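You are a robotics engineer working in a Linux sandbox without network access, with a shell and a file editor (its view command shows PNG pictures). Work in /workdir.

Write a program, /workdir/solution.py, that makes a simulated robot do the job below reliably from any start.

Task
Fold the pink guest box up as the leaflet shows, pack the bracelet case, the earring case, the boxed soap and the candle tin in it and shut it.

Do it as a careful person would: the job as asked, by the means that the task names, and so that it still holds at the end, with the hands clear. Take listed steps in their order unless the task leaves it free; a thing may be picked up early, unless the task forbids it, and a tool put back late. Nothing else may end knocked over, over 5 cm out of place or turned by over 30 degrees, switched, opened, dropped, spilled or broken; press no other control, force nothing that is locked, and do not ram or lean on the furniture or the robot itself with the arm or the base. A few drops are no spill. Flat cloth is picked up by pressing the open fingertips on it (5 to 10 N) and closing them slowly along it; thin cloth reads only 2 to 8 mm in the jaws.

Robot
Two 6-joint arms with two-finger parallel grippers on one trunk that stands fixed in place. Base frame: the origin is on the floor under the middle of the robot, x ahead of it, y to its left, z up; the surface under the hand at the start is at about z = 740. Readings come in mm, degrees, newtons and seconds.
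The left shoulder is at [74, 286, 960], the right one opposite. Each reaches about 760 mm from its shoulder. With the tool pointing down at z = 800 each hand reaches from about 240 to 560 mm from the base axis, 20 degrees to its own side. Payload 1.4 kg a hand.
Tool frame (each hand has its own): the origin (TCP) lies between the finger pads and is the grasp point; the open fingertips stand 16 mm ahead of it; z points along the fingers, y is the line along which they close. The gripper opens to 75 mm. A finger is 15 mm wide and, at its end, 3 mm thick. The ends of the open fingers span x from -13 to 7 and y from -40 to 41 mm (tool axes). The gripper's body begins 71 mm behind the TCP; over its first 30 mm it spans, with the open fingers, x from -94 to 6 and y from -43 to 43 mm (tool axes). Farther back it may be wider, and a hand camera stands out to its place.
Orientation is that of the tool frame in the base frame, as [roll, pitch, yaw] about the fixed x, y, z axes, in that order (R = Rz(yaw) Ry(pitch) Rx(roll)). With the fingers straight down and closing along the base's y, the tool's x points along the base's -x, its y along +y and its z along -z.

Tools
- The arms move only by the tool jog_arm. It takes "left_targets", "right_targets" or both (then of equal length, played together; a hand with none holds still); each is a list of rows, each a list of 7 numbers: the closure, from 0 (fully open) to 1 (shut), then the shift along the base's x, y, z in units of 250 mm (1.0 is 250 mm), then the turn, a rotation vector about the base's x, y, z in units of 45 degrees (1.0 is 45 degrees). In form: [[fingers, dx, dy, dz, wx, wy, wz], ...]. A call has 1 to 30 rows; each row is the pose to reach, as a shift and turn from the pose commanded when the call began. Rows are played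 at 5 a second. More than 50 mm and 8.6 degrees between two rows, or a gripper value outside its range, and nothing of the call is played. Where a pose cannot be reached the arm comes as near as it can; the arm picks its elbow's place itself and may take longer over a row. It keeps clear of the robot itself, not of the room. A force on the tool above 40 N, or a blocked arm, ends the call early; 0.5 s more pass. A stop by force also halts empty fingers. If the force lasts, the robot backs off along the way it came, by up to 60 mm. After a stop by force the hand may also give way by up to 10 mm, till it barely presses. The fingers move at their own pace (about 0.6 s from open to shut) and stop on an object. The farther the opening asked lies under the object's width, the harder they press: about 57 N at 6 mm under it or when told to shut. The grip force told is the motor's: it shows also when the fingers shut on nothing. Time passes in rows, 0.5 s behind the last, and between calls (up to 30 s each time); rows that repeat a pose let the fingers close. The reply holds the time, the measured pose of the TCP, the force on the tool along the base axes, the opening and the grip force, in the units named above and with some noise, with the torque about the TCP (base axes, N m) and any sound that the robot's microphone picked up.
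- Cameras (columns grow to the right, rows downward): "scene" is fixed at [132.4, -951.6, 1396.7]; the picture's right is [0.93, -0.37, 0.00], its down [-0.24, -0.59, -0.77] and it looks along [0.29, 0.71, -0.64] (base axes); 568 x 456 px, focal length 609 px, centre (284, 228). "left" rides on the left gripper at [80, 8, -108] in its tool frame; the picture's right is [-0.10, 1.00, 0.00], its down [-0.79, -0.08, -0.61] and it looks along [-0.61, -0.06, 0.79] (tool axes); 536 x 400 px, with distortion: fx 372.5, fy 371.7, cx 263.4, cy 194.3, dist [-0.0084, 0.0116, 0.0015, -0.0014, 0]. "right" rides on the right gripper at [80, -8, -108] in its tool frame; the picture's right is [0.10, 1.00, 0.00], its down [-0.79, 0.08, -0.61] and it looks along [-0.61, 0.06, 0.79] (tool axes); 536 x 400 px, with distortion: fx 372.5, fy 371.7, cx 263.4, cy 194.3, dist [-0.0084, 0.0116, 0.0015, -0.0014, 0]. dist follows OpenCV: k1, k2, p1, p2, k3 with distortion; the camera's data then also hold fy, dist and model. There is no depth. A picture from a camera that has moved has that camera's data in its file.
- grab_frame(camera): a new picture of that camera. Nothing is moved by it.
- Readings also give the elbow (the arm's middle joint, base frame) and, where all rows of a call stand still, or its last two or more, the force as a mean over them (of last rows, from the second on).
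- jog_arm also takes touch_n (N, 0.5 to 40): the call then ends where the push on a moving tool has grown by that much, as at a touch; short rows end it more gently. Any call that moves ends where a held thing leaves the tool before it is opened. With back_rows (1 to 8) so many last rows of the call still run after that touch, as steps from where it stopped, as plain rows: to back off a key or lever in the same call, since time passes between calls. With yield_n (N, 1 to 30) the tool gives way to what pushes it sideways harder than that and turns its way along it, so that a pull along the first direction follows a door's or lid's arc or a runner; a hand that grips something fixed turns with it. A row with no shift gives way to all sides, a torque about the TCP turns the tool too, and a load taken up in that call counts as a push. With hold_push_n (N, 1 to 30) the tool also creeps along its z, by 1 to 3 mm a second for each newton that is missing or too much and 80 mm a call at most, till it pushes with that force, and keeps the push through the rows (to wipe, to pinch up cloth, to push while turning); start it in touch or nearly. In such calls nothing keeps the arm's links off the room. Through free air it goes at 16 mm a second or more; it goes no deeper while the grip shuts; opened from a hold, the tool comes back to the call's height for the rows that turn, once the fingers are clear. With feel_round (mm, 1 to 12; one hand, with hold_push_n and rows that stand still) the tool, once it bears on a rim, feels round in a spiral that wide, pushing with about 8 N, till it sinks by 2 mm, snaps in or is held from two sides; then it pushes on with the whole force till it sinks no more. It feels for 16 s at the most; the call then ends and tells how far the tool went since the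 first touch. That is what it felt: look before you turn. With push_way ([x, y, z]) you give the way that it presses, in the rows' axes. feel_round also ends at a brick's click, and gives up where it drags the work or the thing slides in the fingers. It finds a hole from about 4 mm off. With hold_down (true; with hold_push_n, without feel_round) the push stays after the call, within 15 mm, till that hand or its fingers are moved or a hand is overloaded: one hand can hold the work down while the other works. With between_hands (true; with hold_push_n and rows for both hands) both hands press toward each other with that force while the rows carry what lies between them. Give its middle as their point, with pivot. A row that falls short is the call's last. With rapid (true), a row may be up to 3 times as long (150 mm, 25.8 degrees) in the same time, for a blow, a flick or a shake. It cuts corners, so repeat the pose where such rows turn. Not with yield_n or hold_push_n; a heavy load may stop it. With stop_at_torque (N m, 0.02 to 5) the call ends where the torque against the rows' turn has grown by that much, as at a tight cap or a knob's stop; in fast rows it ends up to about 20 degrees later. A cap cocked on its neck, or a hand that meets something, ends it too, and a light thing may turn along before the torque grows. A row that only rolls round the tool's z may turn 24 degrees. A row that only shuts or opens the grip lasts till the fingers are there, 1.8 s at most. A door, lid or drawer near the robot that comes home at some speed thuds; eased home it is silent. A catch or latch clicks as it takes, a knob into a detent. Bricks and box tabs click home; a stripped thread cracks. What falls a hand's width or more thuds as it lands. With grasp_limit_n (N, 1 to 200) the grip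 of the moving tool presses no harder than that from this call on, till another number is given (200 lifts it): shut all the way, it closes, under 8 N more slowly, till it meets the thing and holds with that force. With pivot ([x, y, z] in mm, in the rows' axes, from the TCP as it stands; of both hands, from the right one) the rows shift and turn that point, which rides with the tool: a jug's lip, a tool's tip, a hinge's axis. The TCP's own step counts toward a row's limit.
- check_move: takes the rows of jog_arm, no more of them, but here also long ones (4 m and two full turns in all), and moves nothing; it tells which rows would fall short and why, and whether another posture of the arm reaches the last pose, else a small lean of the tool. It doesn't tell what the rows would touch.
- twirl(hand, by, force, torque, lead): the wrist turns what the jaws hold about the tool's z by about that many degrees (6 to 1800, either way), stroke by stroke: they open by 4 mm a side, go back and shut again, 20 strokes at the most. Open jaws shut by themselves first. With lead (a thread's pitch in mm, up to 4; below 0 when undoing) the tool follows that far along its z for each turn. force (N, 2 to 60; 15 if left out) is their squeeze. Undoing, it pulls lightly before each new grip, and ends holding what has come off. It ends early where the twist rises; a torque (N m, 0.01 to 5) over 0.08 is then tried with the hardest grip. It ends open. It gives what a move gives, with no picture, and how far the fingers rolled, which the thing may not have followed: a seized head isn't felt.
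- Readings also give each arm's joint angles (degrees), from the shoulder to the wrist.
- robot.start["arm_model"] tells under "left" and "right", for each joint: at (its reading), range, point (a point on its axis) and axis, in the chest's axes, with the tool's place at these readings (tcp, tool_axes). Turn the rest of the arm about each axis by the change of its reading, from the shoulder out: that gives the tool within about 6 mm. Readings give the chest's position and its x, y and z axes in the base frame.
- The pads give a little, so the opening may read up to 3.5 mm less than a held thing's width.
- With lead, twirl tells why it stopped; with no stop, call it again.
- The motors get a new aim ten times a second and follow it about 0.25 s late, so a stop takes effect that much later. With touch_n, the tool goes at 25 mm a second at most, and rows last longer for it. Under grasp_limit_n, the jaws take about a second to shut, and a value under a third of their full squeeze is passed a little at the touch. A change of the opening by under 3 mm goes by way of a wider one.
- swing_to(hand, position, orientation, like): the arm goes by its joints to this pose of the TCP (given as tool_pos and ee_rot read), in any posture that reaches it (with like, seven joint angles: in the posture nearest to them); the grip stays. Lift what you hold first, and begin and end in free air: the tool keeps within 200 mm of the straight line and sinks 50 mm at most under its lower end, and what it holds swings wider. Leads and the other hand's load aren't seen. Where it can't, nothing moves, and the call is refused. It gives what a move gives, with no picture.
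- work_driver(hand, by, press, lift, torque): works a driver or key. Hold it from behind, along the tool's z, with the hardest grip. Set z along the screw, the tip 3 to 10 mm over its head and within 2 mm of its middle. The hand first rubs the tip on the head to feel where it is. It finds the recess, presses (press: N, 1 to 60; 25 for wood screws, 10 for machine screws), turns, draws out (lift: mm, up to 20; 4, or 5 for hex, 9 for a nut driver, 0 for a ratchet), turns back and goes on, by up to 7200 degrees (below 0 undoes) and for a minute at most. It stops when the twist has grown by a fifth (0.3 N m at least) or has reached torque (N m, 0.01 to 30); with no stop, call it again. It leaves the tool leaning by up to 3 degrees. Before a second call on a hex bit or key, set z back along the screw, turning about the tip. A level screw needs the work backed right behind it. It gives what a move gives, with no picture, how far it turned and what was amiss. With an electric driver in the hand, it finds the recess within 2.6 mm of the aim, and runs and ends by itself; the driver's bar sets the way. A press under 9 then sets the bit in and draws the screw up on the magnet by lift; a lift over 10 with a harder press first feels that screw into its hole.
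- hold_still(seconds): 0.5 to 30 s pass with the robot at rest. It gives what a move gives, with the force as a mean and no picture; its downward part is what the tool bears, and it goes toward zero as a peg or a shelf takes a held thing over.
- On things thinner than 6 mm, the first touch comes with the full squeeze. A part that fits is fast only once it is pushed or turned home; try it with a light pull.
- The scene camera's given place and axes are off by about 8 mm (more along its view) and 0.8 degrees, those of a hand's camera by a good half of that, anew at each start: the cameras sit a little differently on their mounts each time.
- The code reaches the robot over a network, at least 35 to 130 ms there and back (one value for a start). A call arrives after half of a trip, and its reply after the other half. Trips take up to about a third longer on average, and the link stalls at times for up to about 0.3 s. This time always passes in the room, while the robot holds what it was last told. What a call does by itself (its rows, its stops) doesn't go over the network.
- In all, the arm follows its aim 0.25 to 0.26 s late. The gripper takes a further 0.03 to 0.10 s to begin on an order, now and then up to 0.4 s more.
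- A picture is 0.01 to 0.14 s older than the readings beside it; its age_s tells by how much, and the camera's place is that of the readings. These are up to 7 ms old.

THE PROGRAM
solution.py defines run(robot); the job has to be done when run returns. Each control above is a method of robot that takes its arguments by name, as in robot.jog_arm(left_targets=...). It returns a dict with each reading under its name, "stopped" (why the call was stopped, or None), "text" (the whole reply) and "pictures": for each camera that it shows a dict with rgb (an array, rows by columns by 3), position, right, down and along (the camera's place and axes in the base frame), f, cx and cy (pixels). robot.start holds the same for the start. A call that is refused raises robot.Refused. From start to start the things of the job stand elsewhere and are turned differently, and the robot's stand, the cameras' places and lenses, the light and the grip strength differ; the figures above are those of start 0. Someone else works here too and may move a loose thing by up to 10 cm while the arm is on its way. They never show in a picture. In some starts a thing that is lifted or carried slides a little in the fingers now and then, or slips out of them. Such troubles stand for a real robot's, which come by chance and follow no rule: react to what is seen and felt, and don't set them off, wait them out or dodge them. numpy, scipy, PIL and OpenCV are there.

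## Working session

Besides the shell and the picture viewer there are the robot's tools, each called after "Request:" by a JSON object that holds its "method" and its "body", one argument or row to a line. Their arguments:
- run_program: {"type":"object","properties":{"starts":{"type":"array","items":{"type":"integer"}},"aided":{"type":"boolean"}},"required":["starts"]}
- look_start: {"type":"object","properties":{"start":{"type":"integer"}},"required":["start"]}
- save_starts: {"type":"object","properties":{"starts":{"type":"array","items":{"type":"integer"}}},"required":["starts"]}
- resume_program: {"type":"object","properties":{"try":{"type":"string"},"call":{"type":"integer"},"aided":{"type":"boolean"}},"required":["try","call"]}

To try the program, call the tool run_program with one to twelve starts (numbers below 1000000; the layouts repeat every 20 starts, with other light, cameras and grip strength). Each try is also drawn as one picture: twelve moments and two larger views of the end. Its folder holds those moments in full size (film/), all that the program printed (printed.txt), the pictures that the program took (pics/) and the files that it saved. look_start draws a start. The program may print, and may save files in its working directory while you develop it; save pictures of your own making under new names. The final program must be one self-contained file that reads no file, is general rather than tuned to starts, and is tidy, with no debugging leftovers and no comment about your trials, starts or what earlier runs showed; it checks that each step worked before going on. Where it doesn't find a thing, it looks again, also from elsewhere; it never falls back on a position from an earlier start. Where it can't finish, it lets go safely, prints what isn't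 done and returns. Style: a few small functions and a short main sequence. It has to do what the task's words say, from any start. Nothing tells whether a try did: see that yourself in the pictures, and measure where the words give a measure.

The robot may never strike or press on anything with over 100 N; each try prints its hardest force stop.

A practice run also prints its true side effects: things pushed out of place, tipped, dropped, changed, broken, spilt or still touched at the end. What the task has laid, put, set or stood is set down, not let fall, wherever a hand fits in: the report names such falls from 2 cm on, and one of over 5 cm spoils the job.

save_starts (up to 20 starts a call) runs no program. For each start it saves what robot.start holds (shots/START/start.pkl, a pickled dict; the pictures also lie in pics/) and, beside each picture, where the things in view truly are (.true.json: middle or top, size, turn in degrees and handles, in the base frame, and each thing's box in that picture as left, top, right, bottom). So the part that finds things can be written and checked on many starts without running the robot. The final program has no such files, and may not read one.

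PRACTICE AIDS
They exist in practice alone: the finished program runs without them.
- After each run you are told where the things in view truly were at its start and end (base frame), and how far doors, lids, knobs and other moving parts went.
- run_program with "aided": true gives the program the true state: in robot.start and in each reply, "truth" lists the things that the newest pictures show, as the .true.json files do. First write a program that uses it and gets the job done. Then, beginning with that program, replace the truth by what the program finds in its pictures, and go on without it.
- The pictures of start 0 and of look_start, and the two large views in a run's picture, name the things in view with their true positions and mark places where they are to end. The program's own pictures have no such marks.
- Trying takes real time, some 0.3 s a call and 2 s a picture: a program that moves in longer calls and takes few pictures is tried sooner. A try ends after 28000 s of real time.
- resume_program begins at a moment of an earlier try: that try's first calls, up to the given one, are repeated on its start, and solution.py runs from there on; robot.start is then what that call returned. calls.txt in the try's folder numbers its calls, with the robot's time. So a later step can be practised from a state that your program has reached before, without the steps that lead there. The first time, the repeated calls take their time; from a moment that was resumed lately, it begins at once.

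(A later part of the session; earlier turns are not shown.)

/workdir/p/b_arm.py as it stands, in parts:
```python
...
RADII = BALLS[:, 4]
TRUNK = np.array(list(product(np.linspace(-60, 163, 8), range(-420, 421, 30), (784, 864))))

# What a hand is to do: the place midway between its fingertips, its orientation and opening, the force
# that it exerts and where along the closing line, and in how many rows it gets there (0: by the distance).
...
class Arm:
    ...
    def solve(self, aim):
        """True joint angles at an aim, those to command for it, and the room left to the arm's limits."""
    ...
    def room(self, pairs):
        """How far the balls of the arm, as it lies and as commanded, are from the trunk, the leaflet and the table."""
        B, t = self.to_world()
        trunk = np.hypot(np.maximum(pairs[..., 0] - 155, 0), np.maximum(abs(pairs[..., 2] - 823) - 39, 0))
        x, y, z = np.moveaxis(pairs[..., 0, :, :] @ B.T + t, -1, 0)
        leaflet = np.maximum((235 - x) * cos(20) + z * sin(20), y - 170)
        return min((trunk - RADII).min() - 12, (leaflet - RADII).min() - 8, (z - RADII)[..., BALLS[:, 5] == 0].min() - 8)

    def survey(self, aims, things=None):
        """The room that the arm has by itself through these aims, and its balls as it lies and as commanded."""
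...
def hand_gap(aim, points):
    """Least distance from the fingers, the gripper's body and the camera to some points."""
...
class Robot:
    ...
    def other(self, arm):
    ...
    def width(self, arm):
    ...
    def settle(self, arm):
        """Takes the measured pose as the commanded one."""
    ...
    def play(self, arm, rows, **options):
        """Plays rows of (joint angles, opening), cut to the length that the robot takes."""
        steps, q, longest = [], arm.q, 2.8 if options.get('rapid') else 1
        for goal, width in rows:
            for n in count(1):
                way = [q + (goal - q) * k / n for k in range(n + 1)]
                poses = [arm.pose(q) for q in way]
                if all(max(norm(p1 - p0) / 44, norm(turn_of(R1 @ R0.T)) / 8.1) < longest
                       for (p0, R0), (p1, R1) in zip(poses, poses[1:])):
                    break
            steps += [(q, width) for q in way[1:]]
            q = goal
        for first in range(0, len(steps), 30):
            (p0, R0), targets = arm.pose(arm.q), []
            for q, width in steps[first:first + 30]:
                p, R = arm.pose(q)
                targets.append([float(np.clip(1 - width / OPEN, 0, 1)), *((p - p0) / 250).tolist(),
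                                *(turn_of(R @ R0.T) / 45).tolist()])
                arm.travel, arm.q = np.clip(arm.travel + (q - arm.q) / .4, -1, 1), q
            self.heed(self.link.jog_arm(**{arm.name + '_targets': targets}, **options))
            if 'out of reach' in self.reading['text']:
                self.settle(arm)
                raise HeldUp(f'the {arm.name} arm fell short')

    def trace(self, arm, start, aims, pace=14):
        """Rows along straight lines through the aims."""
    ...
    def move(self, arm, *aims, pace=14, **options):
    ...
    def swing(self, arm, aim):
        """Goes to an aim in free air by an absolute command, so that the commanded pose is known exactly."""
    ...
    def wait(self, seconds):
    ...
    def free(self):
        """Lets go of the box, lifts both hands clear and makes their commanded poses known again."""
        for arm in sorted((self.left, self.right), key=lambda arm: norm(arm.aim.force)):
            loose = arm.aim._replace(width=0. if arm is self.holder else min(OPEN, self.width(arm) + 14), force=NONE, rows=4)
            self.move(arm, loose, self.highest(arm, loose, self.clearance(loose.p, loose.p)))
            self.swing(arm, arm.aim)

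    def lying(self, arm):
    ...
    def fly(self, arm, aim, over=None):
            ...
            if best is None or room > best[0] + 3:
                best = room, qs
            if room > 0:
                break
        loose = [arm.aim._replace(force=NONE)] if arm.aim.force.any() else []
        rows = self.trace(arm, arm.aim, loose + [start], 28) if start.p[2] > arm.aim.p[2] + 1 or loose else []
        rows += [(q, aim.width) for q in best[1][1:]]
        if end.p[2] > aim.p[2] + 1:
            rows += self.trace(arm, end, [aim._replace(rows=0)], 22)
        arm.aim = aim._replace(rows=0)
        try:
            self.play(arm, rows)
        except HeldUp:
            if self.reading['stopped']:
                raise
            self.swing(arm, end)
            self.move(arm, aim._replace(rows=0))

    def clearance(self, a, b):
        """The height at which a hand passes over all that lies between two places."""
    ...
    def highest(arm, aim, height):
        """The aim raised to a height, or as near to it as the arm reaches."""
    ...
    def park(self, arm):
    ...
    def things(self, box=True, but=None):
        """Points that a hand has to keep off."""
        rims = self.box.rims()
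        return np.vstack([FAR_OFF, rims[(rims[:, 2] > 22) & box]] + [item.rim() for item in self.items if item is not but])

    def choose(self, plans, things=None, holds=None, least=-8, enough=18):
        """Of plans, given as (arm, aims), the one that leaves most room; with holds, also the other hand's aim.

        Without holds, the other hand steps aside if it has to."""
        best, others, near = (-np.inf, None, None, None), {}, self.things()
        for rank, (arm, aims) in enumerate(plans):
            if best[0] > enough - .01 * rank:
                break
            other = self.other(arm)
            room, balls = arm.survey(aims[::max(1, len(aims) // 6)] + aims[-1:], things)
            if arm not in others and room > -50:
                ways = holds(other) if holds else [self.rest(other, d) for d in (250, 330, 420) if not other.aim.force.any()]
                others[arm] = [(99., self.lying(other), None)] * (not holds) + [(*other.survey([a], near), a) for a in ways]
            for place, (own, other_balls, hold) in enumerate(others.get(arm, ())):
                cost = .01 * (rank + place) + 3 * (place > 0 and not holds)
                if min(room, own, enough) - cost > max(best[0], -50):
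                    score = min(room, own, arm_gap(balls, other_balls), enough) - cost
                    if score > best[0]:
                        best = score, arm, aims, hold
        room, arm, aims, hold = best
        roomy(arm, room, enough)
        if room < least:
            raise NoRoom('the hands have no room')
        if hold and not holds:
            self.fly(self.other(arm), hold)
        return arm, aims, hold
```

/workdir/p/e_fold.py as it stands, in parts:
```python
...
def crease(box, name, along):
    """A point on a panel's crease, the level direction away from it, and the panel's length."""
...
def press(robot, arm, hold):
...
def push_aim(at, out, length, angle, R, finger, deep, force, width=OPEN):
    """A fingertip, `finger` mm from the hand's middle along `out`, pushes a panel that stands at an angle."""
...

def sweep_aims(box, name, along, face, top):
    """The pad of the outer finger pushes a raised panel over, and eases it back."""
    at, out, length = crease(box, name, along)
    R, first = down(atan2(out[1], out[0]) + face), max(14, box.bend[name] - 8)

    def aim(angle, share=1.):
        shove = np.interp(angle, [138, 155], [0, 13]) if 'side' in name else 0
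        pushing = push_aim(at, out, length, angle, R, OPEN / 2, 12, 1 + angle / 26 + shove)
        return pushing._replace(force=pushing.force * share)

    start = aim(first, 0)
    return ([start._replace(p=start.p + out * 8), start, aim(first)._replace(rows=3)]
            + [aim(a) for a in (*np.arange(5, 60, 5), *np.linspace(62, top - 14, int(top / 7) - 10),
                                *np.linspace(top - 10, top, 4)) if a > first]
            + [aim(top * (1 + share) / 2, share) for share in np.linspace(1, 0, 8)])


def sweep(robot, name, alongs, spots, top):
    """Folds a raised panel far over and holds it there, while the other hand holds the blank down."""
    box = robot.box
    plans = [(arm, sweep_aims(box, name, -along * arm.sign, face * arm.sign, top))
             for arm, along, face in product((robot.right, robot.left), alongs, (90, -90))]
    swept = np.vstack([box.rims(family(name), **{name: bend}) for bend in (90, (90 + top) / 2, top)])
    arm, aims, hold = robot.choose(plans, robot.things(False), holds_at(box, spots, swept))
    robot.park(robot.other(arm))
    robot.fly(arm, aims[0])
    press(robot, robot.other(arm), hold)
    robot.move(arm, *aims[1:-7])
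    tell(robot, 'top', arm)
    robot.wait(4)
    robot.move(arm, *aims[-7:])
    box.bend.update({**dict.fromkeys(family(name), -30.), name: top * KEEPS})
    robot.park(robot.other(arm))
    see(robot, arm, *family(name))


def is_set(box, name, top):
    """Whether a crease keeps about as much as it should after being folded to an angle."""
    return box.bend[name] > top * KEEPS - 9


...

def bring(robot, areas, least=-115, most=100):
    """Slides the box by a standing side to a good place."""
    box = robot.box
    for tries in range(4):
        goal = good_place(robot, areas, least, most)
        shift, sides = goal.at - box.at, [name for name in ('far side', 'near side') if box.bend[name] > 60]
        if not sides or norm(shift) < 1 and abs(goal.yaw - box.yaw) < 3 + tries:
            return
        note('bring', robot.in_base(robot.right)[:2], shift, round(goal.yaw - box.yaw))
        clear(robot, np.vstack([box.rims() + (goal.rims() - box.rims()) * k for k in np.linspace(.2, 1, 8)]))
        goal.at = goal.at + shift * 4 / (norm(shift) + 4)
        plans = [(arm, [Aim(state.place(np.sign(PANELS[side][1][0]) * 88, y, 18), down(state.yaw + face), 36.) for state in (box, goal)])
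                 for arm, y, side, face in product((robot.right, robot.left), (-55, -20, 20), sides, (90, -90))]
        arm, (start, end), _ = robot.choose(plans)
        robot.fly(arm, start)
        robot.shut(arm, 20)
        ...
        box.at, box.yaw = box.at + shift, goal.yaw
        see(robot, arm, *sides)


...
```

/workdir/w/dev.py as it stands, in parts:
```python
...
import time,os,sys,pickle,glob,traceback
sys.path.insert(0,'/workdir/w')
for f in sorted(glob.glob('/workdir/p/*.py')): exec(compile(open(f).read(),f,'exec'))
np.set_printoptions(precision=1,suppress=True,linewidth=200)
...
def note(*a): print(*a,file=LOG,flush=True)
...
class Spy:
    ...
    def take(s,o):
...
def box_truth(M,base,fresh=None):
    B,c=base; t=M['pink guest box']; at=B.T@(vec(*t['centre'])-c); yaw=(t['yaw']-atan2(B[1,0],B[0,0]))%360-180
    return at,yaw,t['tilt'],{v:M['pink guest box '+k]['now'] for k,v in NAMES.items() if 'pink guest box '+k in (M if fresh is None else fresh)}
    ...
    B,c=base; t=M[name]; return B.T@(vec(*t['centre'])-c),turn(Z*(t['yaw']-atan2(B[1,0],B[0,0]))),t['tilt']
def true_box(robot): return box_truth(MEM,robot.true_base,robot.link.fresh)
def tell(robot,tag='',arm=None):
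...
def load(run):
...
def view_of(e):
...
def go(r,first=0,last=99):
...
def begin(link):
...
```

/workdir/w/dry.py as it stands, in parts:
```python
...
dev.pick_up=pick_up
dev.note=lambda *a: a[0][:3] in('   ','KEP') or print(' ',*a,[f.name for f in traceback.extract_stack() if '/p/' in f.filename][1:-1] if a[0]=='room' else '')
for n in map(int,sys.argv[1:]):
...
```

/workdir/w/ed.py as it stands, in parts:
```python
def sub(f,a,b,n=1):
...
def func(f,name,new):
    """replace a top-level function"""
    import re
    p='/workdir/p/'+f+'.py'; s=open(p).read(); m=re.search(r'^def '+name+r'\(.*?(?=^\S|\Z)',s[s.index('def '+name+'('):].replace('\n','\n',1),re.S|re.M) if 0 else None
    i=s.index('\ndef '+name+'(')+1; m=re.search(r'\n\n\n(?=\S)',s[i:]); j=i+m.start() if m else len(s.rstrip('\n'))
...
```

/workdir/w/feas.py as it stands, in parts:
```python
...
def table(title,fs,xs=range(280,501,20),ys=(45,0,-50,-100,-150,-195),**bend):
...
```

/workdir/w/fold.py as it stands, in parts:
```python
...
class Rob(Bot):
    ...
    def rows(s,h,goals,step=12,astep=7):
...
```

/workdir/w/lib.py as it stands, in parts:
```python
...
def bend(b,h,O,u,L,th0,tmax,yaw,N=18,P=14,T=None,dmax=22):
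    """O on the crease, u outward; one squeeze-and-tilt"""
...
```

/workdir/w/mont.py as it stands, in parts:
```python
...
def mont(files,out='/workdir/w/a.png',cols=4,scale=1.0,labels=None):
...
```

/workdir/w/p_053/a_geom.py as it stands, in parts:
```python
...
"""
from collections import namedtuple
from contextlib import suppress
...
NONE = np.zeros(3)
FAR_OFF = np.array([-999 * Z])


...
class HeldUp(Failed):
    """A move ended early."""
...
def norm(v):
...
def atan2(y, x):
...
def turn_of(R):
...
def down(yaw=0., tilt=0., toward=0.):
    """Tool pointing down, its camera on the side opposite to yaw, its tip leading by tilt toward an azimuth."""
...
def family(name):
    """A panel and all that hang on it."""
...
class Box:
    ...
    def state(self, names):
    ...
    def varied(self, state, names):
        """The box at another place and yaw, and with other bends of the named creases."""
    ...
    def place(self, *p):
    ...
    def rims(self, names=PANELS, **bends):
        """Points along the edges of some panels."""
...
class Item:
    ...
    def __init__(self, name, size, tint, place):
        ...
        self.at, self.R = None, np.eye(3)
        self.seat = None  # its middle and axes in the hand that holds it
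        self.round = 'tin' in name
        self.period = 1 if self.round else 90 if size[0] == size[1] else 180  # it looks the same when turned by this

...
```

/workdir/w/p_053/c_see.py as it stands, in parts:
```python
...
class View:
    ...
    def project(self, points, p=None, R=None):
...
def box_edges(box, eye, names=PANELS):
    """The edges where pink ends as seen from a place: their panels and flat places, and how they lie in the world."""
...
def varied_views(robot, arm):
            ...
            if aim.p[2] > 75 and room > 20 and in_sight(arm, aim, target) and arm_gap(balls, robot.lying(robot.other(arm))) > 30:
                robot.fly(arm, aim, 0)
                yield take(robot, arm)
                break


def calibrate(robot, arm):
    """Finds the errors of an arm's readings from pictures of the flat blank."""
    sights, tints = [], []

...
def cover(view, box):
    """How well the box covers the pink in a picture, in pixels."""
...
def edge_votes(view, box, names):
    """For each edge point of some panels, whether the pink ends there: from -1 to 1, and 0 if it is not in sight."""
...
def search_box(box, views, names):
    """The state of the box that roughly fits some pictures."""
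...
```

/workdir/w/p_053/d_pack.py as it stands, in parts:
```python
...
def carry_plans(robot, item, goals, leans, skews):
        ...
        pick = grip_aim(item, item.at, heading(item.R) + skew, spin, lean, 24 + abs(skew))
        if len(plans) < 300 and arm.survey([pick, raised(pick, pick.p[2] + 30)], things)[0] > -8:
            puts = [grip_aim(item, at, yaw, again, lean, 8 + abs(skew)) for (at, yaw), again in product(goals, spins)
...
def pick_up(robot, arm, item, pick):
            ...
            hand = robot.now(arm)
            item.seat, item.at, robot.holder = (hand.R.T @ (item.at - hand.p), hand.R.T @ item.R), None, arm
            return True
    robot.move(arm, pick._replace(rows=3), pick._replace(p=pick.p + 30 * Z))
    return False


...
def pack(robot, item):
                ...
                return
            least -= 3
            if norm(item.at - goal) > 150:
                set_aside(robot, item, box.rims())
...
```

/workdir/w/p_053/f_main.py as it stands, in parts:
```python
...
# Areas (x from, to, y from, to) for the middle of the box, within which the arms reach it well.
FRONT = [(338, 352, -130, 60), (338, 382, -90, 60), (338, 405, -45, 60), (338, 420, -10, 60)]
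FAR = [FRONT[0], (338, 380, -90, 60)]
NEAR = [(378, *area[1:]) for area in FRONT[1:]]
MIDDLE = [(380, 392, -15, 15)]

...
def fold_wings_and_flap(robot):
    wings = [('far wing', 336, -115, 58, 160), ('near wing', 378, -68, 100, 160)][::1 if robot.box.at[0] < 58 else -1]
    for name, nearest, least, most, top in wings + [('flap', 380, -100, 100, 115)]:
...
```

```bash
cd /workdir; cat w/mont.py; cat > w/ov.py <<'E'
"""ov.py RUN call0 call1 : views with the true box drawn, and pink votes"""
import sys,os; os.makedirs('/tmp/x',exist_ok=True); os.chdir('/tmp/x'); sys.path.insert(0,'/workdir/w')
from dev import *
from mont import mont
ims=[];labs=[]
for e in load(sys.argv[1]):
    if int(sys.argv[2])<=e['call']<=int(sys.argv[3]):
        v=view_of(e); im=v.picture['rgb'].copy(); box=Box(); box.at,box.yaw,b=e['box']; box.bend.update(b)
        if 'pink guest box' in e['truth']:
            box.at,box.yaw,tilt,b=box_truth(e['truth'],e['true_base']); box.bend.update(b); box.at[2]=0
        panel,flat,edges=box_edges(box,v.p); vo=edge_votes(v,box,PANELS)
        for (x,y),k in zip(v.project(edges[0]),vo):
            if abs(x)<2000 and abs(y)<2000: cv2.circle(im,(int(x),int(y)),1,(0,255,0) if k>0 else (0,0,255) if k<0 else (90,90,90),-1)
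        g=np.uint8(np.clip(v.pink*600,0,255)*(.4+.6*v.free))
        ims+=[im,np.dstack([g]*3)]; labs+=[f"{e['call']} {e['arm'][0]} {e['tag']}",f'{(vo>0).sum()}/{(vo!=0).sum()}']
mont(ims[:24],cols=int(sys.argv[4]) if len(sys.argv)>4 else 4,scale=.75,labels=labs)
E
python3 w/ov.py 053_start124 222 237
```

```text
import sys,glob
from PIL import Image,ImageDraw
def mont(files,out='/workdir/w/a.png',cols=4,scale=1.0,labels=None):
    ims=[Image.open(f).convert('RGB') if isinstance(f,str) else Image.fromarray(f) for f in files]
    w=int(max(i.width for i in ims)*scale);h=int(max(i.height for i in ims)*scale)
    cols=min(cols,len(ims))
    W=Image.new('RGB',(w*cols,h*((len(ims)+cols-1)//cols)))
    for k,(i,f) in enumerate(zip(ims,files)):
        i=i.resize((int(i.width*scale),int(i.height*scale)),Image.LANCZOS)
        lab=labels[k] if labels else (f.split('/')[-1][:-4] if isinstance(f,str) else str(k))
        d=ImageDraw.Draw(i);d.rectangle((0,0,7*len(lab)+4,13),fill=(0,0,0));d.text((2,1),lab,fill=(255,255,0))
        W.paste(i,(w*(k%cols),h*(k//cols)))
    W.save(out)
if __name__=='__main__':
    mont(sys.argv[3:],cols=int(sys.argv[1]),scale=float(sys.argv[2]))
```

View /workdir/w/a.png

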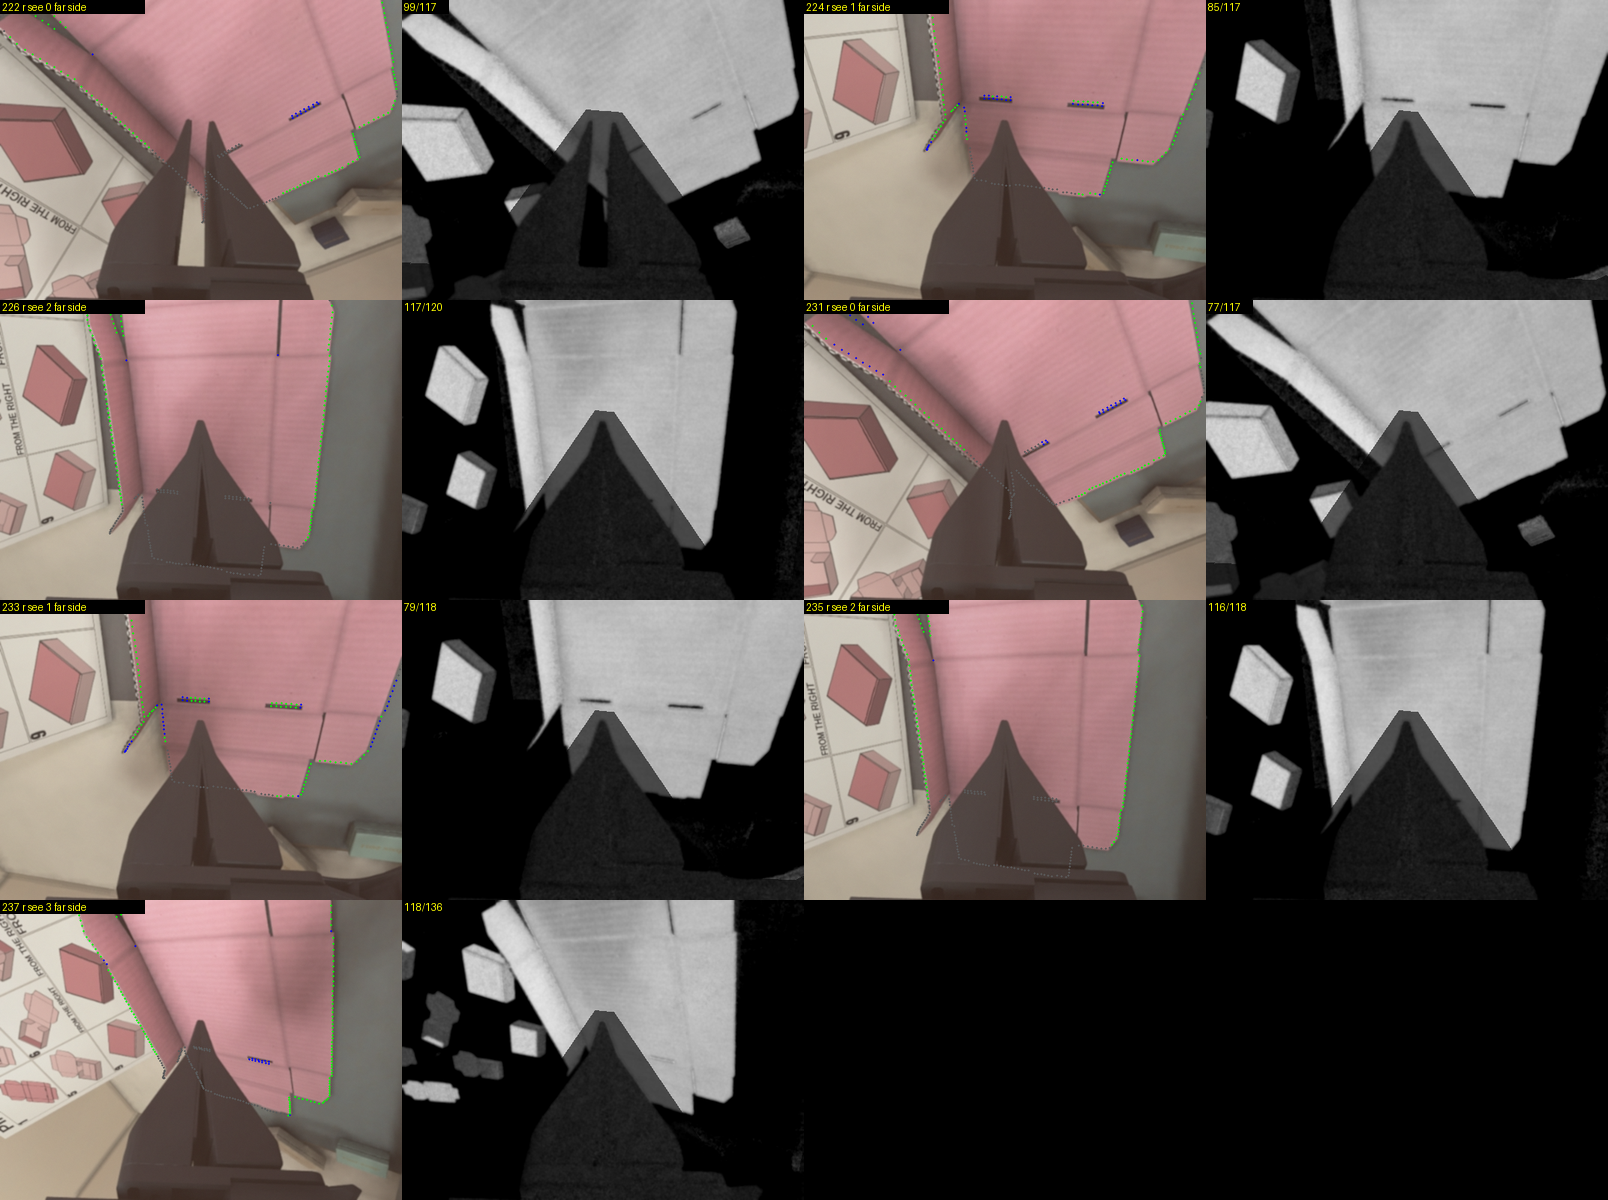

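```bash
cd /workdir; cat > w/t45.py <<'E'
import sys,os; os.makedirs('/tmp/x',exist_ok=True); os.chdir('/tmp/x'); sys.path.insert(0,'/workdir/w')
from dev import *
es=[e for e in load('053_start124') if e['call'] in (231,233)]
views=[view_of(e) for e in es]; box=Box(); box.at,box.yaw,box.bend=es[0]['box']; names=['far side']
print(box.state(names),{k:round(v) for k,v in box.bend.items() if v})
at,yaw,tilt,b=box_truth(es[-1]['truth'],es[-1]['true_base']); print(at,yaw,{k:round(v) for k,v in b.items() if abs(v)>.5})
def score(x): return [round(cover(v,box.varied(x,names))/30) for v in views]
x=box.state(names); print(score(x), score(vec(*at[:2],yaw,88)))
for bend in range(0,125,10): print(bend,score(np.r_[x[:3],bend]),score(vec(*at[:2],yaw,bend)))
y=search_box(box,views,names); print(y,score(y))
E
python3 w/t45.py
```

```text
[102.1 124.5   0.   83.3] {'far side': 83, 'far front ear': -35, 'far back ear': -15, 'near side': -19, 'near front ear': -42, 'near back ear': 5}
[ 96.3 120.6  -1. ] -2.654797031930144 {'far side': 88, 'near front ear': 1, 'far front ear': -35, 'near back ear': 1, 'far back ear': -15, 'front': 1}
[2358, 1990] [2599, 2098]
0 [2349, 1875] [2443, 1942]
10 [2289, 1838] [2390, 1909]
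20 [2245, 1811] [2340, 1882]
30 [2214, 1793] [2303, 1864]
40 [2195, 1795] [2303, 1867]
50 [2193, 1815] [2324, 1884]
60 [2211, 1846] [2367, 1920]
70 [2261, 1898] [2434, 1970]
80 [2331, 1967] [2526, 2037]
90 [2426, 2042] [2575, 2084]
100 [2490, 2005] [2447, 2000]
110 [2387, 1927] [2308, 1920]
120 [2295, 1911] [2245, 1913]
[ 70.1 116.5   5.2   5. ] [2566, 2098]
```

```bash
cd /workdir; cat > /tmp/e1.py <<'E'
import sys; sys.path.insert(0,'/workdir/w')
from ed import *
sub('a_geom','from collections import namedtuple','import re\nfrom collections import namedtuple')
sub('b_arm','''        """How far the balls of the arm, as it lies and as commanded, are from the trunk, the leaflet and the table."""
''','''        """How far the balls of the arm, as it lies and as commanded, are from the robot, the leaflet and the table."""
''')
sub('b_arm','''        x, y, z = np.moveaxis(pairs[..., 0, :, :] @ B.T + t, -1, 0)
        leaflet = np.maximum((235 - x) * cos(20) + z * sin(20), y - 170)
        return min((trunk - RADII).min() - 12, (leaflet - RADII).min() - 8, (z - RADII)[..., BALLS[:, 5] == 0].min() - 8)
''','''        shoulder = np.hypot(pairs[..., 0] - 70, pairs[..., 1] + 300 * self.sign)
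        x, y, z = np.moveaxis(pairs[..., 0, :, :] @ B.T + t, -1, 0)
        leaflet = np.maximum((235 - x) * cos(20) + z * sin(20), y - 170)
        return min((trunk - RADII).min() - 12, (shoulder - RADII)[..., BALLS[:, 0] == 6].min() - 85,
                   (leaflet - RADII).min() - 8, (z - RADII)[..., BALLS[:, 5] == 0].min() - 8)
''')
sub('b_arm','''            if 'out of reach' in self.reading['text']:
                self.settle(arm)
                raise HeldUp(f'the {arm.name} arm fell short')
''','''            short = re.search(r'out of reach\\D*(\\d+)', self.reading['text'])
            if short:
                arm.q, arm.aim = steps[:first + int(short[1])][-1][0], self.now(arm)
                raise HeldUp(f'the {arm.name} arm fell short')
''')
sub('b_arm','''            loose = arm.aim._replace(width=0. if arm is self.holder else min(OPEN, self.width(arm) + 14), force=NONE, rows=4)
            self.move(arm, loose, self.highest(arm, loose, self.clearance(loose.p, loose.p)))
            self.swing(arm, arm.aim)
''','''            width = 0. if arm is self.holder else min(OPEN, self.width(arm) + 14)
            for _ in range(3):
                loose = arm.aim._replace(width=width, force=NONE, rows=4)
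                with suppress(Failed):
                    self.move(arm, loose, self.highest(arm, loose, self.clearance(loose.p, loose.p)))
                    self.swing(arm, arm.aim)
                    break
                with suppress(Failed):
                    self.swing(arm, self.now(arm)._replace(p=self.now(arm).p + vec(10, 0, 10)))
''')
sub('b_arm','''            rows += self.trace(arm, end, [aim._replace(rows=0)], 22)
''','''            rows += rows[-1:] + self.trace(arm, end, [aim._replace(rows=0)], 22)
''')
sub('b_arm','''            room, balls = arm.survey(aims[::max(1, len(aims) // 6)] + aims[-1:], things)
''','''            samples = aims[::len(aims) // 9 + 1] + [aims[-1], max(aims, key=lambda aim: norm(aim.force))] * (len(aims) > 8)
            room, balls = arm.survey(samples, things)
''')
sub('b_arm','''        return np.vstack([FAR_OFF, rims[(rims[:, 2] > 22) & box]] + [item.rim() for item in self.items if item is not but])
''','''        return np.vstack([BASKET, rims[(rims[:, 2] > 22) & box]] + [item.rim() for item in self.items if item is not but])
''')
E
python3 /tmp/e1.py; grep -n "things(" p/*.py | cut -c1-170; cat start0/pics/000_scene.json | head -c 600; ls shots/0 shots/0/pics; python3 - <<'E'
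import json,glob
for n in range(20):
    T={}
    for f in glob.glob(f'/workdir/shots/{n}/pics/*.true.json'):
        d=json.load(open(f)); d=d if isinstance(d,list) else d.get('things',d)
        T.update({t['name']:t for t in d})
    c=T['pink guest box']['centre']
    print(n,[(k,[round(a-b) for a,b in zip(t['centre'],c)],t.get('size')) for k,t in T.items() if 'centre' in t and not k.startswith('pink') and k not in('bracelet case','earring case','boxed soap','candle tin')] if n in(0,7,13) else '',[round(a-b) for a,b in zip(T['candle tin']['centre'],c)] if 'candle tin' in T else '')
E
```

```text
p/b_arm.py:345:        points = self.things()
p/b_arm.py:365:        return Aim(vec(*place[:2], max(130, self.things()[:, 2].max() + 35)), B @ down(), arm.aim.width)
p/b_arm.py:376:    def things(self, box=True, but=None):
p/b_arm.py:385:        best, others, near = (-np.inf, None, None, None), {}, self.things()
p/c_see.py:306:    _, (aim,), _ = robot.choose([(arm, [aim]) for aim in aims if aim.p[2] > 60], robot.things(), enough=12)
p/c_see.py:398:        _, (aim,), _ = robot.choose([(arm, [aim]) for aim, _ in choices], robot.things(), enough=12)
p/c_see2.py:87:        if item.at is None and merit > (.3 if distance(robot.things(False), at[None]) > 16 else .55):
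p/d_pack.py:12:    arms, things, plans = {robot.nearer(item.at + Y * d): 0 for d in (0, -120, 120)}, robot.things(but=item), []
p/d_pack.py:79:    arm, (pick, _, put), _ = robot.choose(plans, robot.things(but=item), least=least, enough=9)
p/d_pack.py:95:    others, places, handy = robot.things(False, item), [], robot.box.at[0] - robot.in_base(robot.nearer(item.at))[0] + 390
p/e_fold.py:76:        arm, aims, _ = robot.choose(plans, robot.things(False))
p/e_fold.py:120:    arm, aims, hold = robot.choose(plans, robot.things(False), holds_at(box, spots, swept))
p/e_fold.py:288:    _, aims, hold = robot.choose(plans, robot.things(False), holds_at(box, [(-15, 55), (-15, 40), (-15, 70)]))
{"position": [132.4, -951.6, 1396.7], "right": [0.9275, -0.3739, 0.0], "down": [-0.2391, -0.5932, -0.7688], "along": [0.2874, 0.713, -0.6395], "f": 608.7, "cx": 284.0, "cy": 228.0, "age_s": 0.072}shots/0:
pics
start.pkl

shots/0/pics:
000_left.json
000_left.png
000_left.true.json
000_right.json
000_right.png
000_right.true.json
000_scene.json
000_scene.png
000_scene.true.json
0 [('packing board', [0, -22, -6], [880.0, 310.0, 9.0])] [0, -427, 12]
1  [-59, -411, 12]
2  [-33, -520, 8]
3  [-42, -441, 12]
4  [68, -436, 12]
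5  [-29, -478, 9]
6  [-34, -403, 12]
7 [('packing board', [0, -22, -6], [880.0, 310.0, 9.0])] [134, -382, 12]
8  [157, -355, 12]
9  [-49, -428, 12]
10  [48, -405, 12]
11  [27, -444, 12]
12  [113, -370, 12]
13 [('packing board', [0, -22, -6], [880.0, 310.0, 9.0])] [135, -434, 12]
14  [128, -445, 12]
15  [124, -434, 12]
16  [-9, -500, 3]
17  [18, -529, 3]
18  [47, -560, 3]
19  [13, -432, 12]
```

View /workdir/runs/053_start133/film/11_1894s.png

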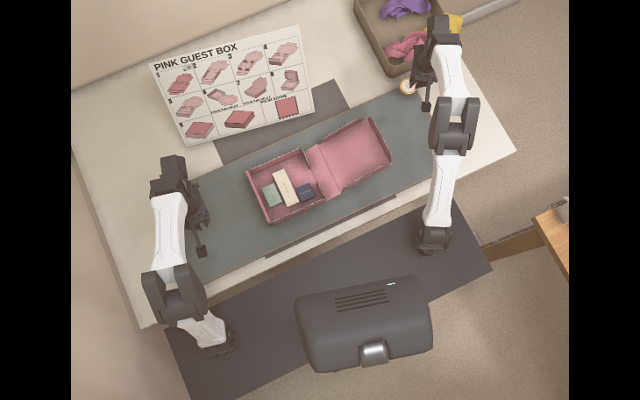

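```bash
cd /workdir; cat > /tmp/e2.py <<'E'
import sys; sys.path.insert(0,'/workdir/w')
from ed import *
sub('a_geom',"FAR_OFF = np.array([-999 * Z])\n","")
sub('b_arm',"""(784, 864))))
""","""(784, 864))))
BASKET = np.array(list(product((180, 205, 240), range(-740, -390, 12), (68,))))  # beyond the right end of the board
""")
func('e_fold','holds_at','''
def holds_at(box, spots, swept=BASKET, width=0.):
    """Ways for a hand to press the blank down, on spots given as (x, y toward the hand's own side).

    With open jaws both fingertips bear on it, so that it cannot turn about them."""
    def holds(arm):
        leans = [(tilt, yaw, yaw) for tilt, yaw in product((12, 22, 32, 40), (90, 60, 120))] if width else product(
            (20, 32, 44), (90, 55), (0, 50, 90))
        aims = [Aim(box.place(x, -y * arm.sign, 0), down(yaw * arm.sign, tilt, toward * arm.sign), width, -(20 + width / 10) * Z)
                for (x, y), (tilt, toward, yaw) in product(spots, leans)]
        return [aim for aim in aims if hand_gap(aim, swept) > 10]
    return holds
''')
sub('e_fold','''        arm, aims, _ = robot.choose(plans, robot.things(False))
        try:
            flick''','''        plans.sort(key=lambda plan: min(plan[0].solve(aim)[1][2] for aim in plan[1][2:7]) < 55)  # a bent elbow is softer
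        arm, aims, _ = robot.choose(plans, robot.things(False))
        try:
            flick''')
func('e_fold','sweep_aims','''
def sweep_aims(box, name, along, face, top, lean):
    """The pad of the outer finger pushes a raised panel over, and eases it back."""
    at, out, length = crease(box, name, along)
    yaw, first = atan2(out[1], out[0]), max(14, box.bend[name] - 8)

    def aim(angle, share=1.):
        shove = np.interp(angle, [138, 155], [0, 13]) if 'side' in name else 0
        R = down(yaw + face, np.interp(angle, [100, 155], [0, lean]), yaw + 180)
        pushing = push_aim(at, out, length, angle, R, OPEN / 2, 12, 1 + angle / 26 + shove)
        return pushing._replace(force=pushing.force * share)

    start = aim(first, 0)
    return ([start._replace(p=start.p + out * 11 + Z * 6), start._replace(rows=2), aim(first)._replace(rows=3)]
            + [aim(a) for a in (*np.arange(5, 60, 5), *np.linspace(62, top - 14, int(top / 7) - 10),
                                *np.linspace(top - 10, top, 4)) if a > first]
            + [aim(top * (1 + share) / 2, share) for share in np.linspace(1, 0, 8)])
''')
func('e_fold','sweep','''
def sweep(robot, name, alongs, spots, top):
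    """Folds a raised panel far over and holds it there, while the other hand holds the blank down."""
    box = robot.box
    plans = [(arm, sweep_aims(box, name, -along * arm.sign, face * arm.sign, top, lean))
             for lean, arm, along, face in product((0, 12), (robot.right, robot.left), alongs, (90, -90))]
    swept = np.vstack([box.rims(family(name), **{name: bend}) for bend in (90, (90 + top) / 2, top)])
    try:
        arm, aims, hold = robot.choose(plans, robot.things(False), holds_at(box, spots, swept, 44. * ('side' in name)), least=4)
    except NoRoom:
        arm, aims, hold = robot.choose(plans, robot.things(False), holds_at(box, spots, swept))
    note('   sweep', arm.name, aims[0].p - box.at, round(np.degrees(np.arccos(-aims[-8].R[2, 2]))), hold.p - box.at, hold.width)
    robot.park(robot.other(arm))
    robot.fly(arm, aims[0])
    press(robot, robot.other(arm), hold)
    box.bend.update({**dict.fromkeys(family(name), -30.), name: top * KEEPS})
    robot.move(arm, *aims[1:-7])
    tell(robot, 'top', arm)
    robot.wait(4)
    robot.move(arm, *aims[-7:])
    robot.park(robot.other(arm))
    see(robot, arm, *family(name))
''')
sub('e_fold','def bring(robot, areas, least=-115, most=100):','def bring(robot, areas, least=-100, most=100):')
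sub('f_main','''FRONT = [(338, 352, -130, 60), (338, 382, -90, 60), (338, 405, -45, 60), (338, 420, -10, 60)]
FAR = [FRONT[0], (338, 380, -90, 60)]
NEAR = [(378, *area[1:]) for area in FRONT[1:]]
''','''FRONT = [(338, 352, -85, 60), (338, 382, -45, 60), (338, 402, -10, 60), (338, 420, 15, 60)]
FAR = [(338, 352, -130, 60), (338, 380, -90, 60), FRONT[2]]
NEAR = [(378, 382, -90, 60), (378, 405, -45, 60), (378, 420, -10, 60)]
''')
sub('f_main',"('far wing', 336, -115, 58, 160)","('far wing', 336, -100, 58, 160)")
sub('c_see','''                robot.fly(arm, aim, 0)
                yield take(robot, arm)
                break
''','''                try:
                    robot.fly(arm, aim, 0)
                except HeldUp:
                    robot.free()
                    continue
                yield take(robot, arm)
                break
''')
sub('a_geom',"""        self.seat = None  # its middle and axes in the hand that holds it
""","""        self.seat = None  # its middle and axes in the hand that holds it
        self.missed = []  # orientations of the hand in which it could not be picked up
""")
sub('d_pack','''        if len(plans) < 300 and arm.survey(''','''        fresh = all(norm(turn_of(pick.R @ R.T)) > 28 for R in item.missed[-2:])
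        if fresh and len(plans) < 300 and arm.survey(''')
sub('d_pack','''            item.seat, item.at, robot.holder = (hand.R.T @ (item.at - hand.p), hand.R.T @ item.R), None, arm
            return True
''','''            item.seat, item.at, robot.holder = (hand.R.T @ (item.at - hand.p), hand.R.T @ item.R), None, arm
            item.missed = []
            return True
    item.missed.append(pick.R)
''')
sub('d_pack','''            least -= 3
''','''            least, item.missed = least - 3, []
''')
E
python3 /tmp/e2.py; sed -i "s#sorted(glob.glob('/workdir/p/\*.py'))#sorted(glob.glob(os.environ.get('PDIR','/workdir/p')+'/*.py'))#" w/dev.py; cat > solution.py <<'E'
import sys; sys.path.insert(0,'/workdir/w')
import dev
def run(link): dev.go(dev.begin(link))
E
sed -i "s/dev.note=lambda \*a: a\[0\]\[:3\] in('   ','KEP') or/dev.note=lambda *a: a[0][:3] in('   ','KEP') and a[0]!='   sweep' or/" w/dry.py
(python3 w/dry.py 3 11 13 8 > /tmp/d1.txt 2>&1 &) ; python3 w/dry.py 4 12 15 19 > /tmp/d2.txt 2>&1; sleep 5; cat /tmp/d1.txt /tmp/d2.txt | cut -c1-150
```

```text
START 3 [ 298. -178.]
  room right 6.45 ['fold_sides', 'fold_up', 'sweep']
     sweep right [111.81 -75.     5.42] 12 [  0. 110.   0.] 44.0 
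  bring [ 298. -178.] [80. 92.  0.] 0 
  in the way earring case 
  pick earring case left [-40. 255.  10.] -49 0 70.0
  in the way boxed soap 
  pick boxed soap left [183. 238.   4.] 24 0 66.0
     sweep right [-111.81  -66.      5.42] 0 [ 0. 82.  0.] 44.0 
TIGHT ['fold_sides', 'fold_up', 'sweep', 'park', 'fly'] left [ 29. -10.  12.  10.]
  bring [378. -86.] [-36.   5.   0.] 0 
  bring [342. -81.] [-2. 49.  0.] 0 
     sweep right [  99.95 -245.      3.53] 0 [  0. -50.   0.] 0.0 
  bring [340. -32.] [42.  0.  0.] 0 
     sweep right [ -99.95 -245.      3.53] 0 [  0. -50.   0.] 0.0 
     sweep right [   0.   -336.33    3.68] 0 [  0. -50.   0.] 0.0 
  room right 6.26 ['raise_lid']
  pick bracelet case left [-20. 405.   8.] 33 0 64.0
  pick earring case left [119.71 378.93  10.34] -90 24 70.0
  pick boxed soap left [120.02 478.95  -0.68] -90 12 75.0
  pick candle tin right [ -42. -441.   10.] -97 0 75.0
  DONE 
  t 1199 93
START 11 [ 290. -166.]
  room right 5.92 ['fold_sides', 'fold_up', 'sweep']
     sweep right [111.81 -75.     5.42] 12 [  0. 110.   0.] 44.0 
  bring [ 290. -166.] [89.38 78.45  0.  ] 0 
  in the way earring case 
  pick earring case left [ 28.06 289.55  10.  ] -135 0 70.0
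     sweep right [-111.81  -75.      5.42] 0 [20. 82.  0.] 44.0 
TIGHT ['fold_sides', 'fold_up', 'sweep', 'park', 'fly'] left [29.  6. 34. -2.]
  bring [378. -86.] [-35.91   5.63   0.  ] 0 
  in the way earring case 
  pick earring case left [119.66 339.1   10.33] -90 0 70.0
  bring [342. -81.] [-1.14 49.03  0.  ] 0 
     sweep right [  99.95 -245.      3.53] 0 [  0. -50.   0.] 0.0 
  bring [340. -32.] [41.99 -0.73  0.  ] 0 
     sweep right [ -99.95 -245.      3.53] 0 [  0. -50.   0.] 0.0 
     sweep right [   0.   -336.33    3.68] 0 [  0. -50.   0.] 0.0 
  room right 6.26 ['raise_lid']
  room None -inf ['pack_all', 'pack', 'shift_item']
  pick bracelet case left [-70.62 423.3    7.  ] -5 30 64.0
  pick bracelet case left [  0.47 300.49   8.38] 0 0 64.0
  pick earring case left [119.67 358.99  10.33] 0 24 70.0
  pick boxed soap left [ 44.36 421.29   8.  ] 3 0 75.0
  pick candle tin right [  19.25 -444.4    10.  ] -157 0 75.0
  DONE 
  t 1227 76
START 13 [398. -78.]
     sweep right [-111.81  -66.      5.42] 0 [ 0. 82.  0.] 44.0 
TIGHT ['fold_sides', 'fold_up', 'sweep', 'park', 'fly'] left [ 28. -13.  12.  27.]
  bring [398. -78.] [-22.   0.   0.] 0 
     sweep right [111.81 -66.     5.42] 0 [ 0. 82.  0.] 44.0 
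TIGHT ['fold_sides', 'fold_up', 'sweep', 'park', 'fly'] left [30.  2. 39. -9.]
  bring [376. -78.] [-28.   0.   0.] 0 
  in the way bracelet case 
  pick bracelet case left [-23. 290.   8.] 105 0 64.0
  bring [348. -78.] [50. 46.  0.] 0 
     sweep right [  99.95 -245.      3.53] 0 [  0. -50.   0.] 0.0 
     sweep right [ -99.95 -245.      3.53] 0 [  0. -50.   0.] 0.0 
     sweep right [   0.   -336.33    3.68] 0 [  0. -50.   0.] 0.0 
  room right 6.26 ['raise_lid']
  pick bracelet case left [-59.97 379.1    8.26] 0 0 64.0
  pick earring case left [-147.  234.   10.] -141 24 70.0
  pick boxed soap left [ 90. 337.   8.] -110 12 75.0
  room right 5.38 ['pack_all', 'pack', 'shift_item']
  pick candle tin right [ 135. -434.   10.] -143 0 75.0
  DONE 
  t 1155 87
START 8 [346. -79.]
     sweep right [111.81 -66.     5.42] 0 [ 0. 82.  0.] 44.0 
TIGHT ['fold_sides', 'fold_up', 'sweep', 'park', 'fly'] left [31.  7. 39. -4.]
  bring [346. -79.] [32.   -0.56  0.  ] 0 
     sweep right [-111.81  -66.      5.42] 0 [ 0. 82.  0.] 44.0 
TIGHT ['fold_sides', 'fold_up', 'sweep', 'park', 'fly'] left [30. -8. 12. 18.]
  bring [378. -79.] [-32.     0.56   0.  ] 0 
  bring [346. -79.] [ 0.82 46.99  0.  ] 0 
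     sweep right [  99.95 -245.      3.53] 0 [  0. -50.   0.] 0.0 
  bring [346. -32.] [36.   -0.63  0.  ] 0 
     sweep right [ -99.95 -245.      3.53] 0 [  0. -50.   0.] 0.0 
     sweep right [   0.   -336.33    3.68] 0 [  0. -50.   0.] 0.0 
  room right 6.26 ['raise_lid']
  pick bracelet case left [ -9.24 387.22   8.  ] 35 0 64.0
  room left 1.87 ['pack_all', 'pack', 'shift_item']
  pick earring case left [-123.76  244.2    10.  ] 24 0 70.0
  pick earring case left [ 79.64 239.08  10.34] -90 24 70.0
  pick boxed soap left [105.42 424.22   7.  ] -43 12 75.0
  pick candle tin right [ 150.78 -357.69   10.  ] 57 0 75.0
  DONE 
  t 1169 83
START 4 [ 282. -139.]
  room right 4.87 ['fold_sides', 'fold_up', 'sweep']
     sweep right [111.81 -75.     5.42] 12 [  0. 110.   0.] 44.0 
  bring [ 282. -139.] [96. 53.  0.] 0 
  in the way boxed soap 
  pick boxed soap left [ 84. 245.   8.] -152 0 66.0
     sweep right [-111.81  -66.      5.42] 0 [ 0. 82.  0.] 44.0 
TIGHT ['fold_sides', 'fold_up', 'sweep', 'park', 'fly'] left [ 29. -10.  12.   8.]
  bring [378. -86.] [-36.   5.   0.] 0 
  in the way earring case 
  pick earring case left [ -6. 290.  10.] -112 0 70.0
  in the way boxed soap 
  pick boxed soap left [ 99.73 319.25   8.32] 0 0 66.0
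  bring [342. -81.] [36. 49.  0.] 0 
     sweep right [ -99.95 -245.      3.53] 0 [  0. -50.   0.] 0.0 
  bring [378. -32.] [-42.   0.   0.] 0 
     sweep right [  99.95 -245.      3.53] 0 [  0. -25.   0.] 0.0 
  bring [336. -32.] [44.  0.  0.] 0 
     sweep right [   0.   -336.33    3.68] 0 [  0. -50.   0.] 0.0 
  room right 6.26 ['raise_lid']
  pick bracelet case left [ 33. 435.   6.] -52 0 64.0
  pick earring case left [120.14 479.01   1.31] 0 24 70.0
  pick boxed soap left [119.72 339.02   8.3 ] 0 12 75.0
  pick candle tin right [  68. -436.   10.] 50 0 75.0
  DONE 
  t 1246 98
START 12 [493. -57.]
     sweep right [-111.81  -66.      5.42] 0 [  0. 110.   0.] 44.0 
TIGHT ['fold_sides', 'fold_up', 'sweep', 'park', 'fly'] left [  1. -33.  42.  36.]
  bring [493. -57.] [-95.87  49.34   0.  ] 0 
  in the way earring case 
  pick earring case left [-26.59 262.58  10.  ] -118 0 70.0
     sweep right [111.81 -66.     5.42] 0 [ 0. 82.  0.] 44.0 
     sweep right [  99.95 -245.      3.53] 0 [  0. -50.   0.] 0.0 
  bring [398.  -6.] [26.99  0.47  0.  ] 0 
     sweep right [ -99.95 -245.      3.53] 0 [  0. -50.   0.] 0.0 
  bring [425.  -6.] [-9.   -0.16  0.  ] 0 
     sweep right [   0.   -336.33    3.68] 0 [  0. -50.   0.] 0.0 
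  room right 6.26 ['raise_lid']
  pick bracelet case left [-120.11  348.96    8.  ] -3 0 64.0
  pick earring case left [-119.67  459.14    1.3 ] 0 24 70.0
  pick boxed soap left [ 71.43 434.31   5.  ] -24 12 75.0
  pick candle tin right [ 119.44 -367.97   10.  ] -57 24 75.0
  DONE 
  t 1149 88
START 15 [493.  45.]
     sweep left [-111.81   66.      5.42] 0 [  0. -82.   0.] 44.0 
TIGHT ['fold_sides', 'fold_up', 'sweep', 'park', 'fly'] right [  1. -33.  44.  38.]
  bring [493.  45.] [-94.98  -1.66   0.  ] 0 
     sweep left [111.81  66.     5.42] 0 [  0. -82.   0.] 44.0 
     sweep right [  99.95 -245.      3.53] 0 [  0. -50.   0.] 0.0 
  bring [398.  45.] [26.99  0.47  0.  ] 0 
     sweep right [ -99.95 -245.      3.53] 0 [  0. -50.   0.] 0.0 
  bring [425.  45.] [-9.   -0.16  0.  ] 0 
     sweep right [   0.   -336.33    3.68] 0 [  0. -50.   0.] 0.0 
  room right 6.24 ['raise_lid']
  pick bracelet case left [ 39.66 420.76   8.  ] 107 0 64.0
  pick earring case left [-119.36  305.96   10.  ] -32 24 70.0
  room None -inf ['pack_all', 'pack', 'shift_item']
  pick boxed soap left [183.87 238.25   4.  ] 31 38 75.0
  pick boxed soap left [-119.94  239.32    8.13] 0 12 75.0
  pick candle tin right [ 131.56 -431.77   10.  ] 12 24 75.0
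  DONE 
  t 1163 87
START 19 [498. -78.]
     sweep right [-111.81  -66.      5.42] 0 [20. 82.  0.] 44.0 
TIGHT ['fold_sides', 'fold_up', 'sweep', 'park', 'fly'] left [ 20. -21.  29.  41.]
  bring [498. -78.] [-100.   72.    0.] 0 
  in the way boxed soap 
  pick boxed soap left [-105.  268.    8.] -125 0 75.0
     sweep right [111.81 -75.     5.42] 0 [ 0. 82.  0.] 44.0 
     sweep right [  99.95 -245.      3.53] 0 [  0. -50.   0.] 0.0 
  bring [398.  -6.] [32.  0.  0.] 0 
     sweep right [ -99.95 -245.      3.53] 0 [  0. -50.   0.] 0.0 
  bring [430.  -6.] [-14.   0.   0.] 0 
     sweep right [   0.   -336.33    3.68] 0 [  0. -50.   0.] 0.0 
  room right 6.26 ['raise_lid']
  pick bracelet case left [130. 374.   8.] 0 24 64.0
  room None -inf ['pack_all', 'pack', 'shift_item']
  pick earring case left [142. 203.  10.] 108 30 75.0
  pick earring case left [-60.22 258.89  10.38] 75 24 70.0
  pick boxed soap left [-99.99 379.28   8.3 ] 90 12 75.0
  pick candle tin right [  13. -432.   10.] -143 0 75.0
  DONE 
  t 1181 87
```

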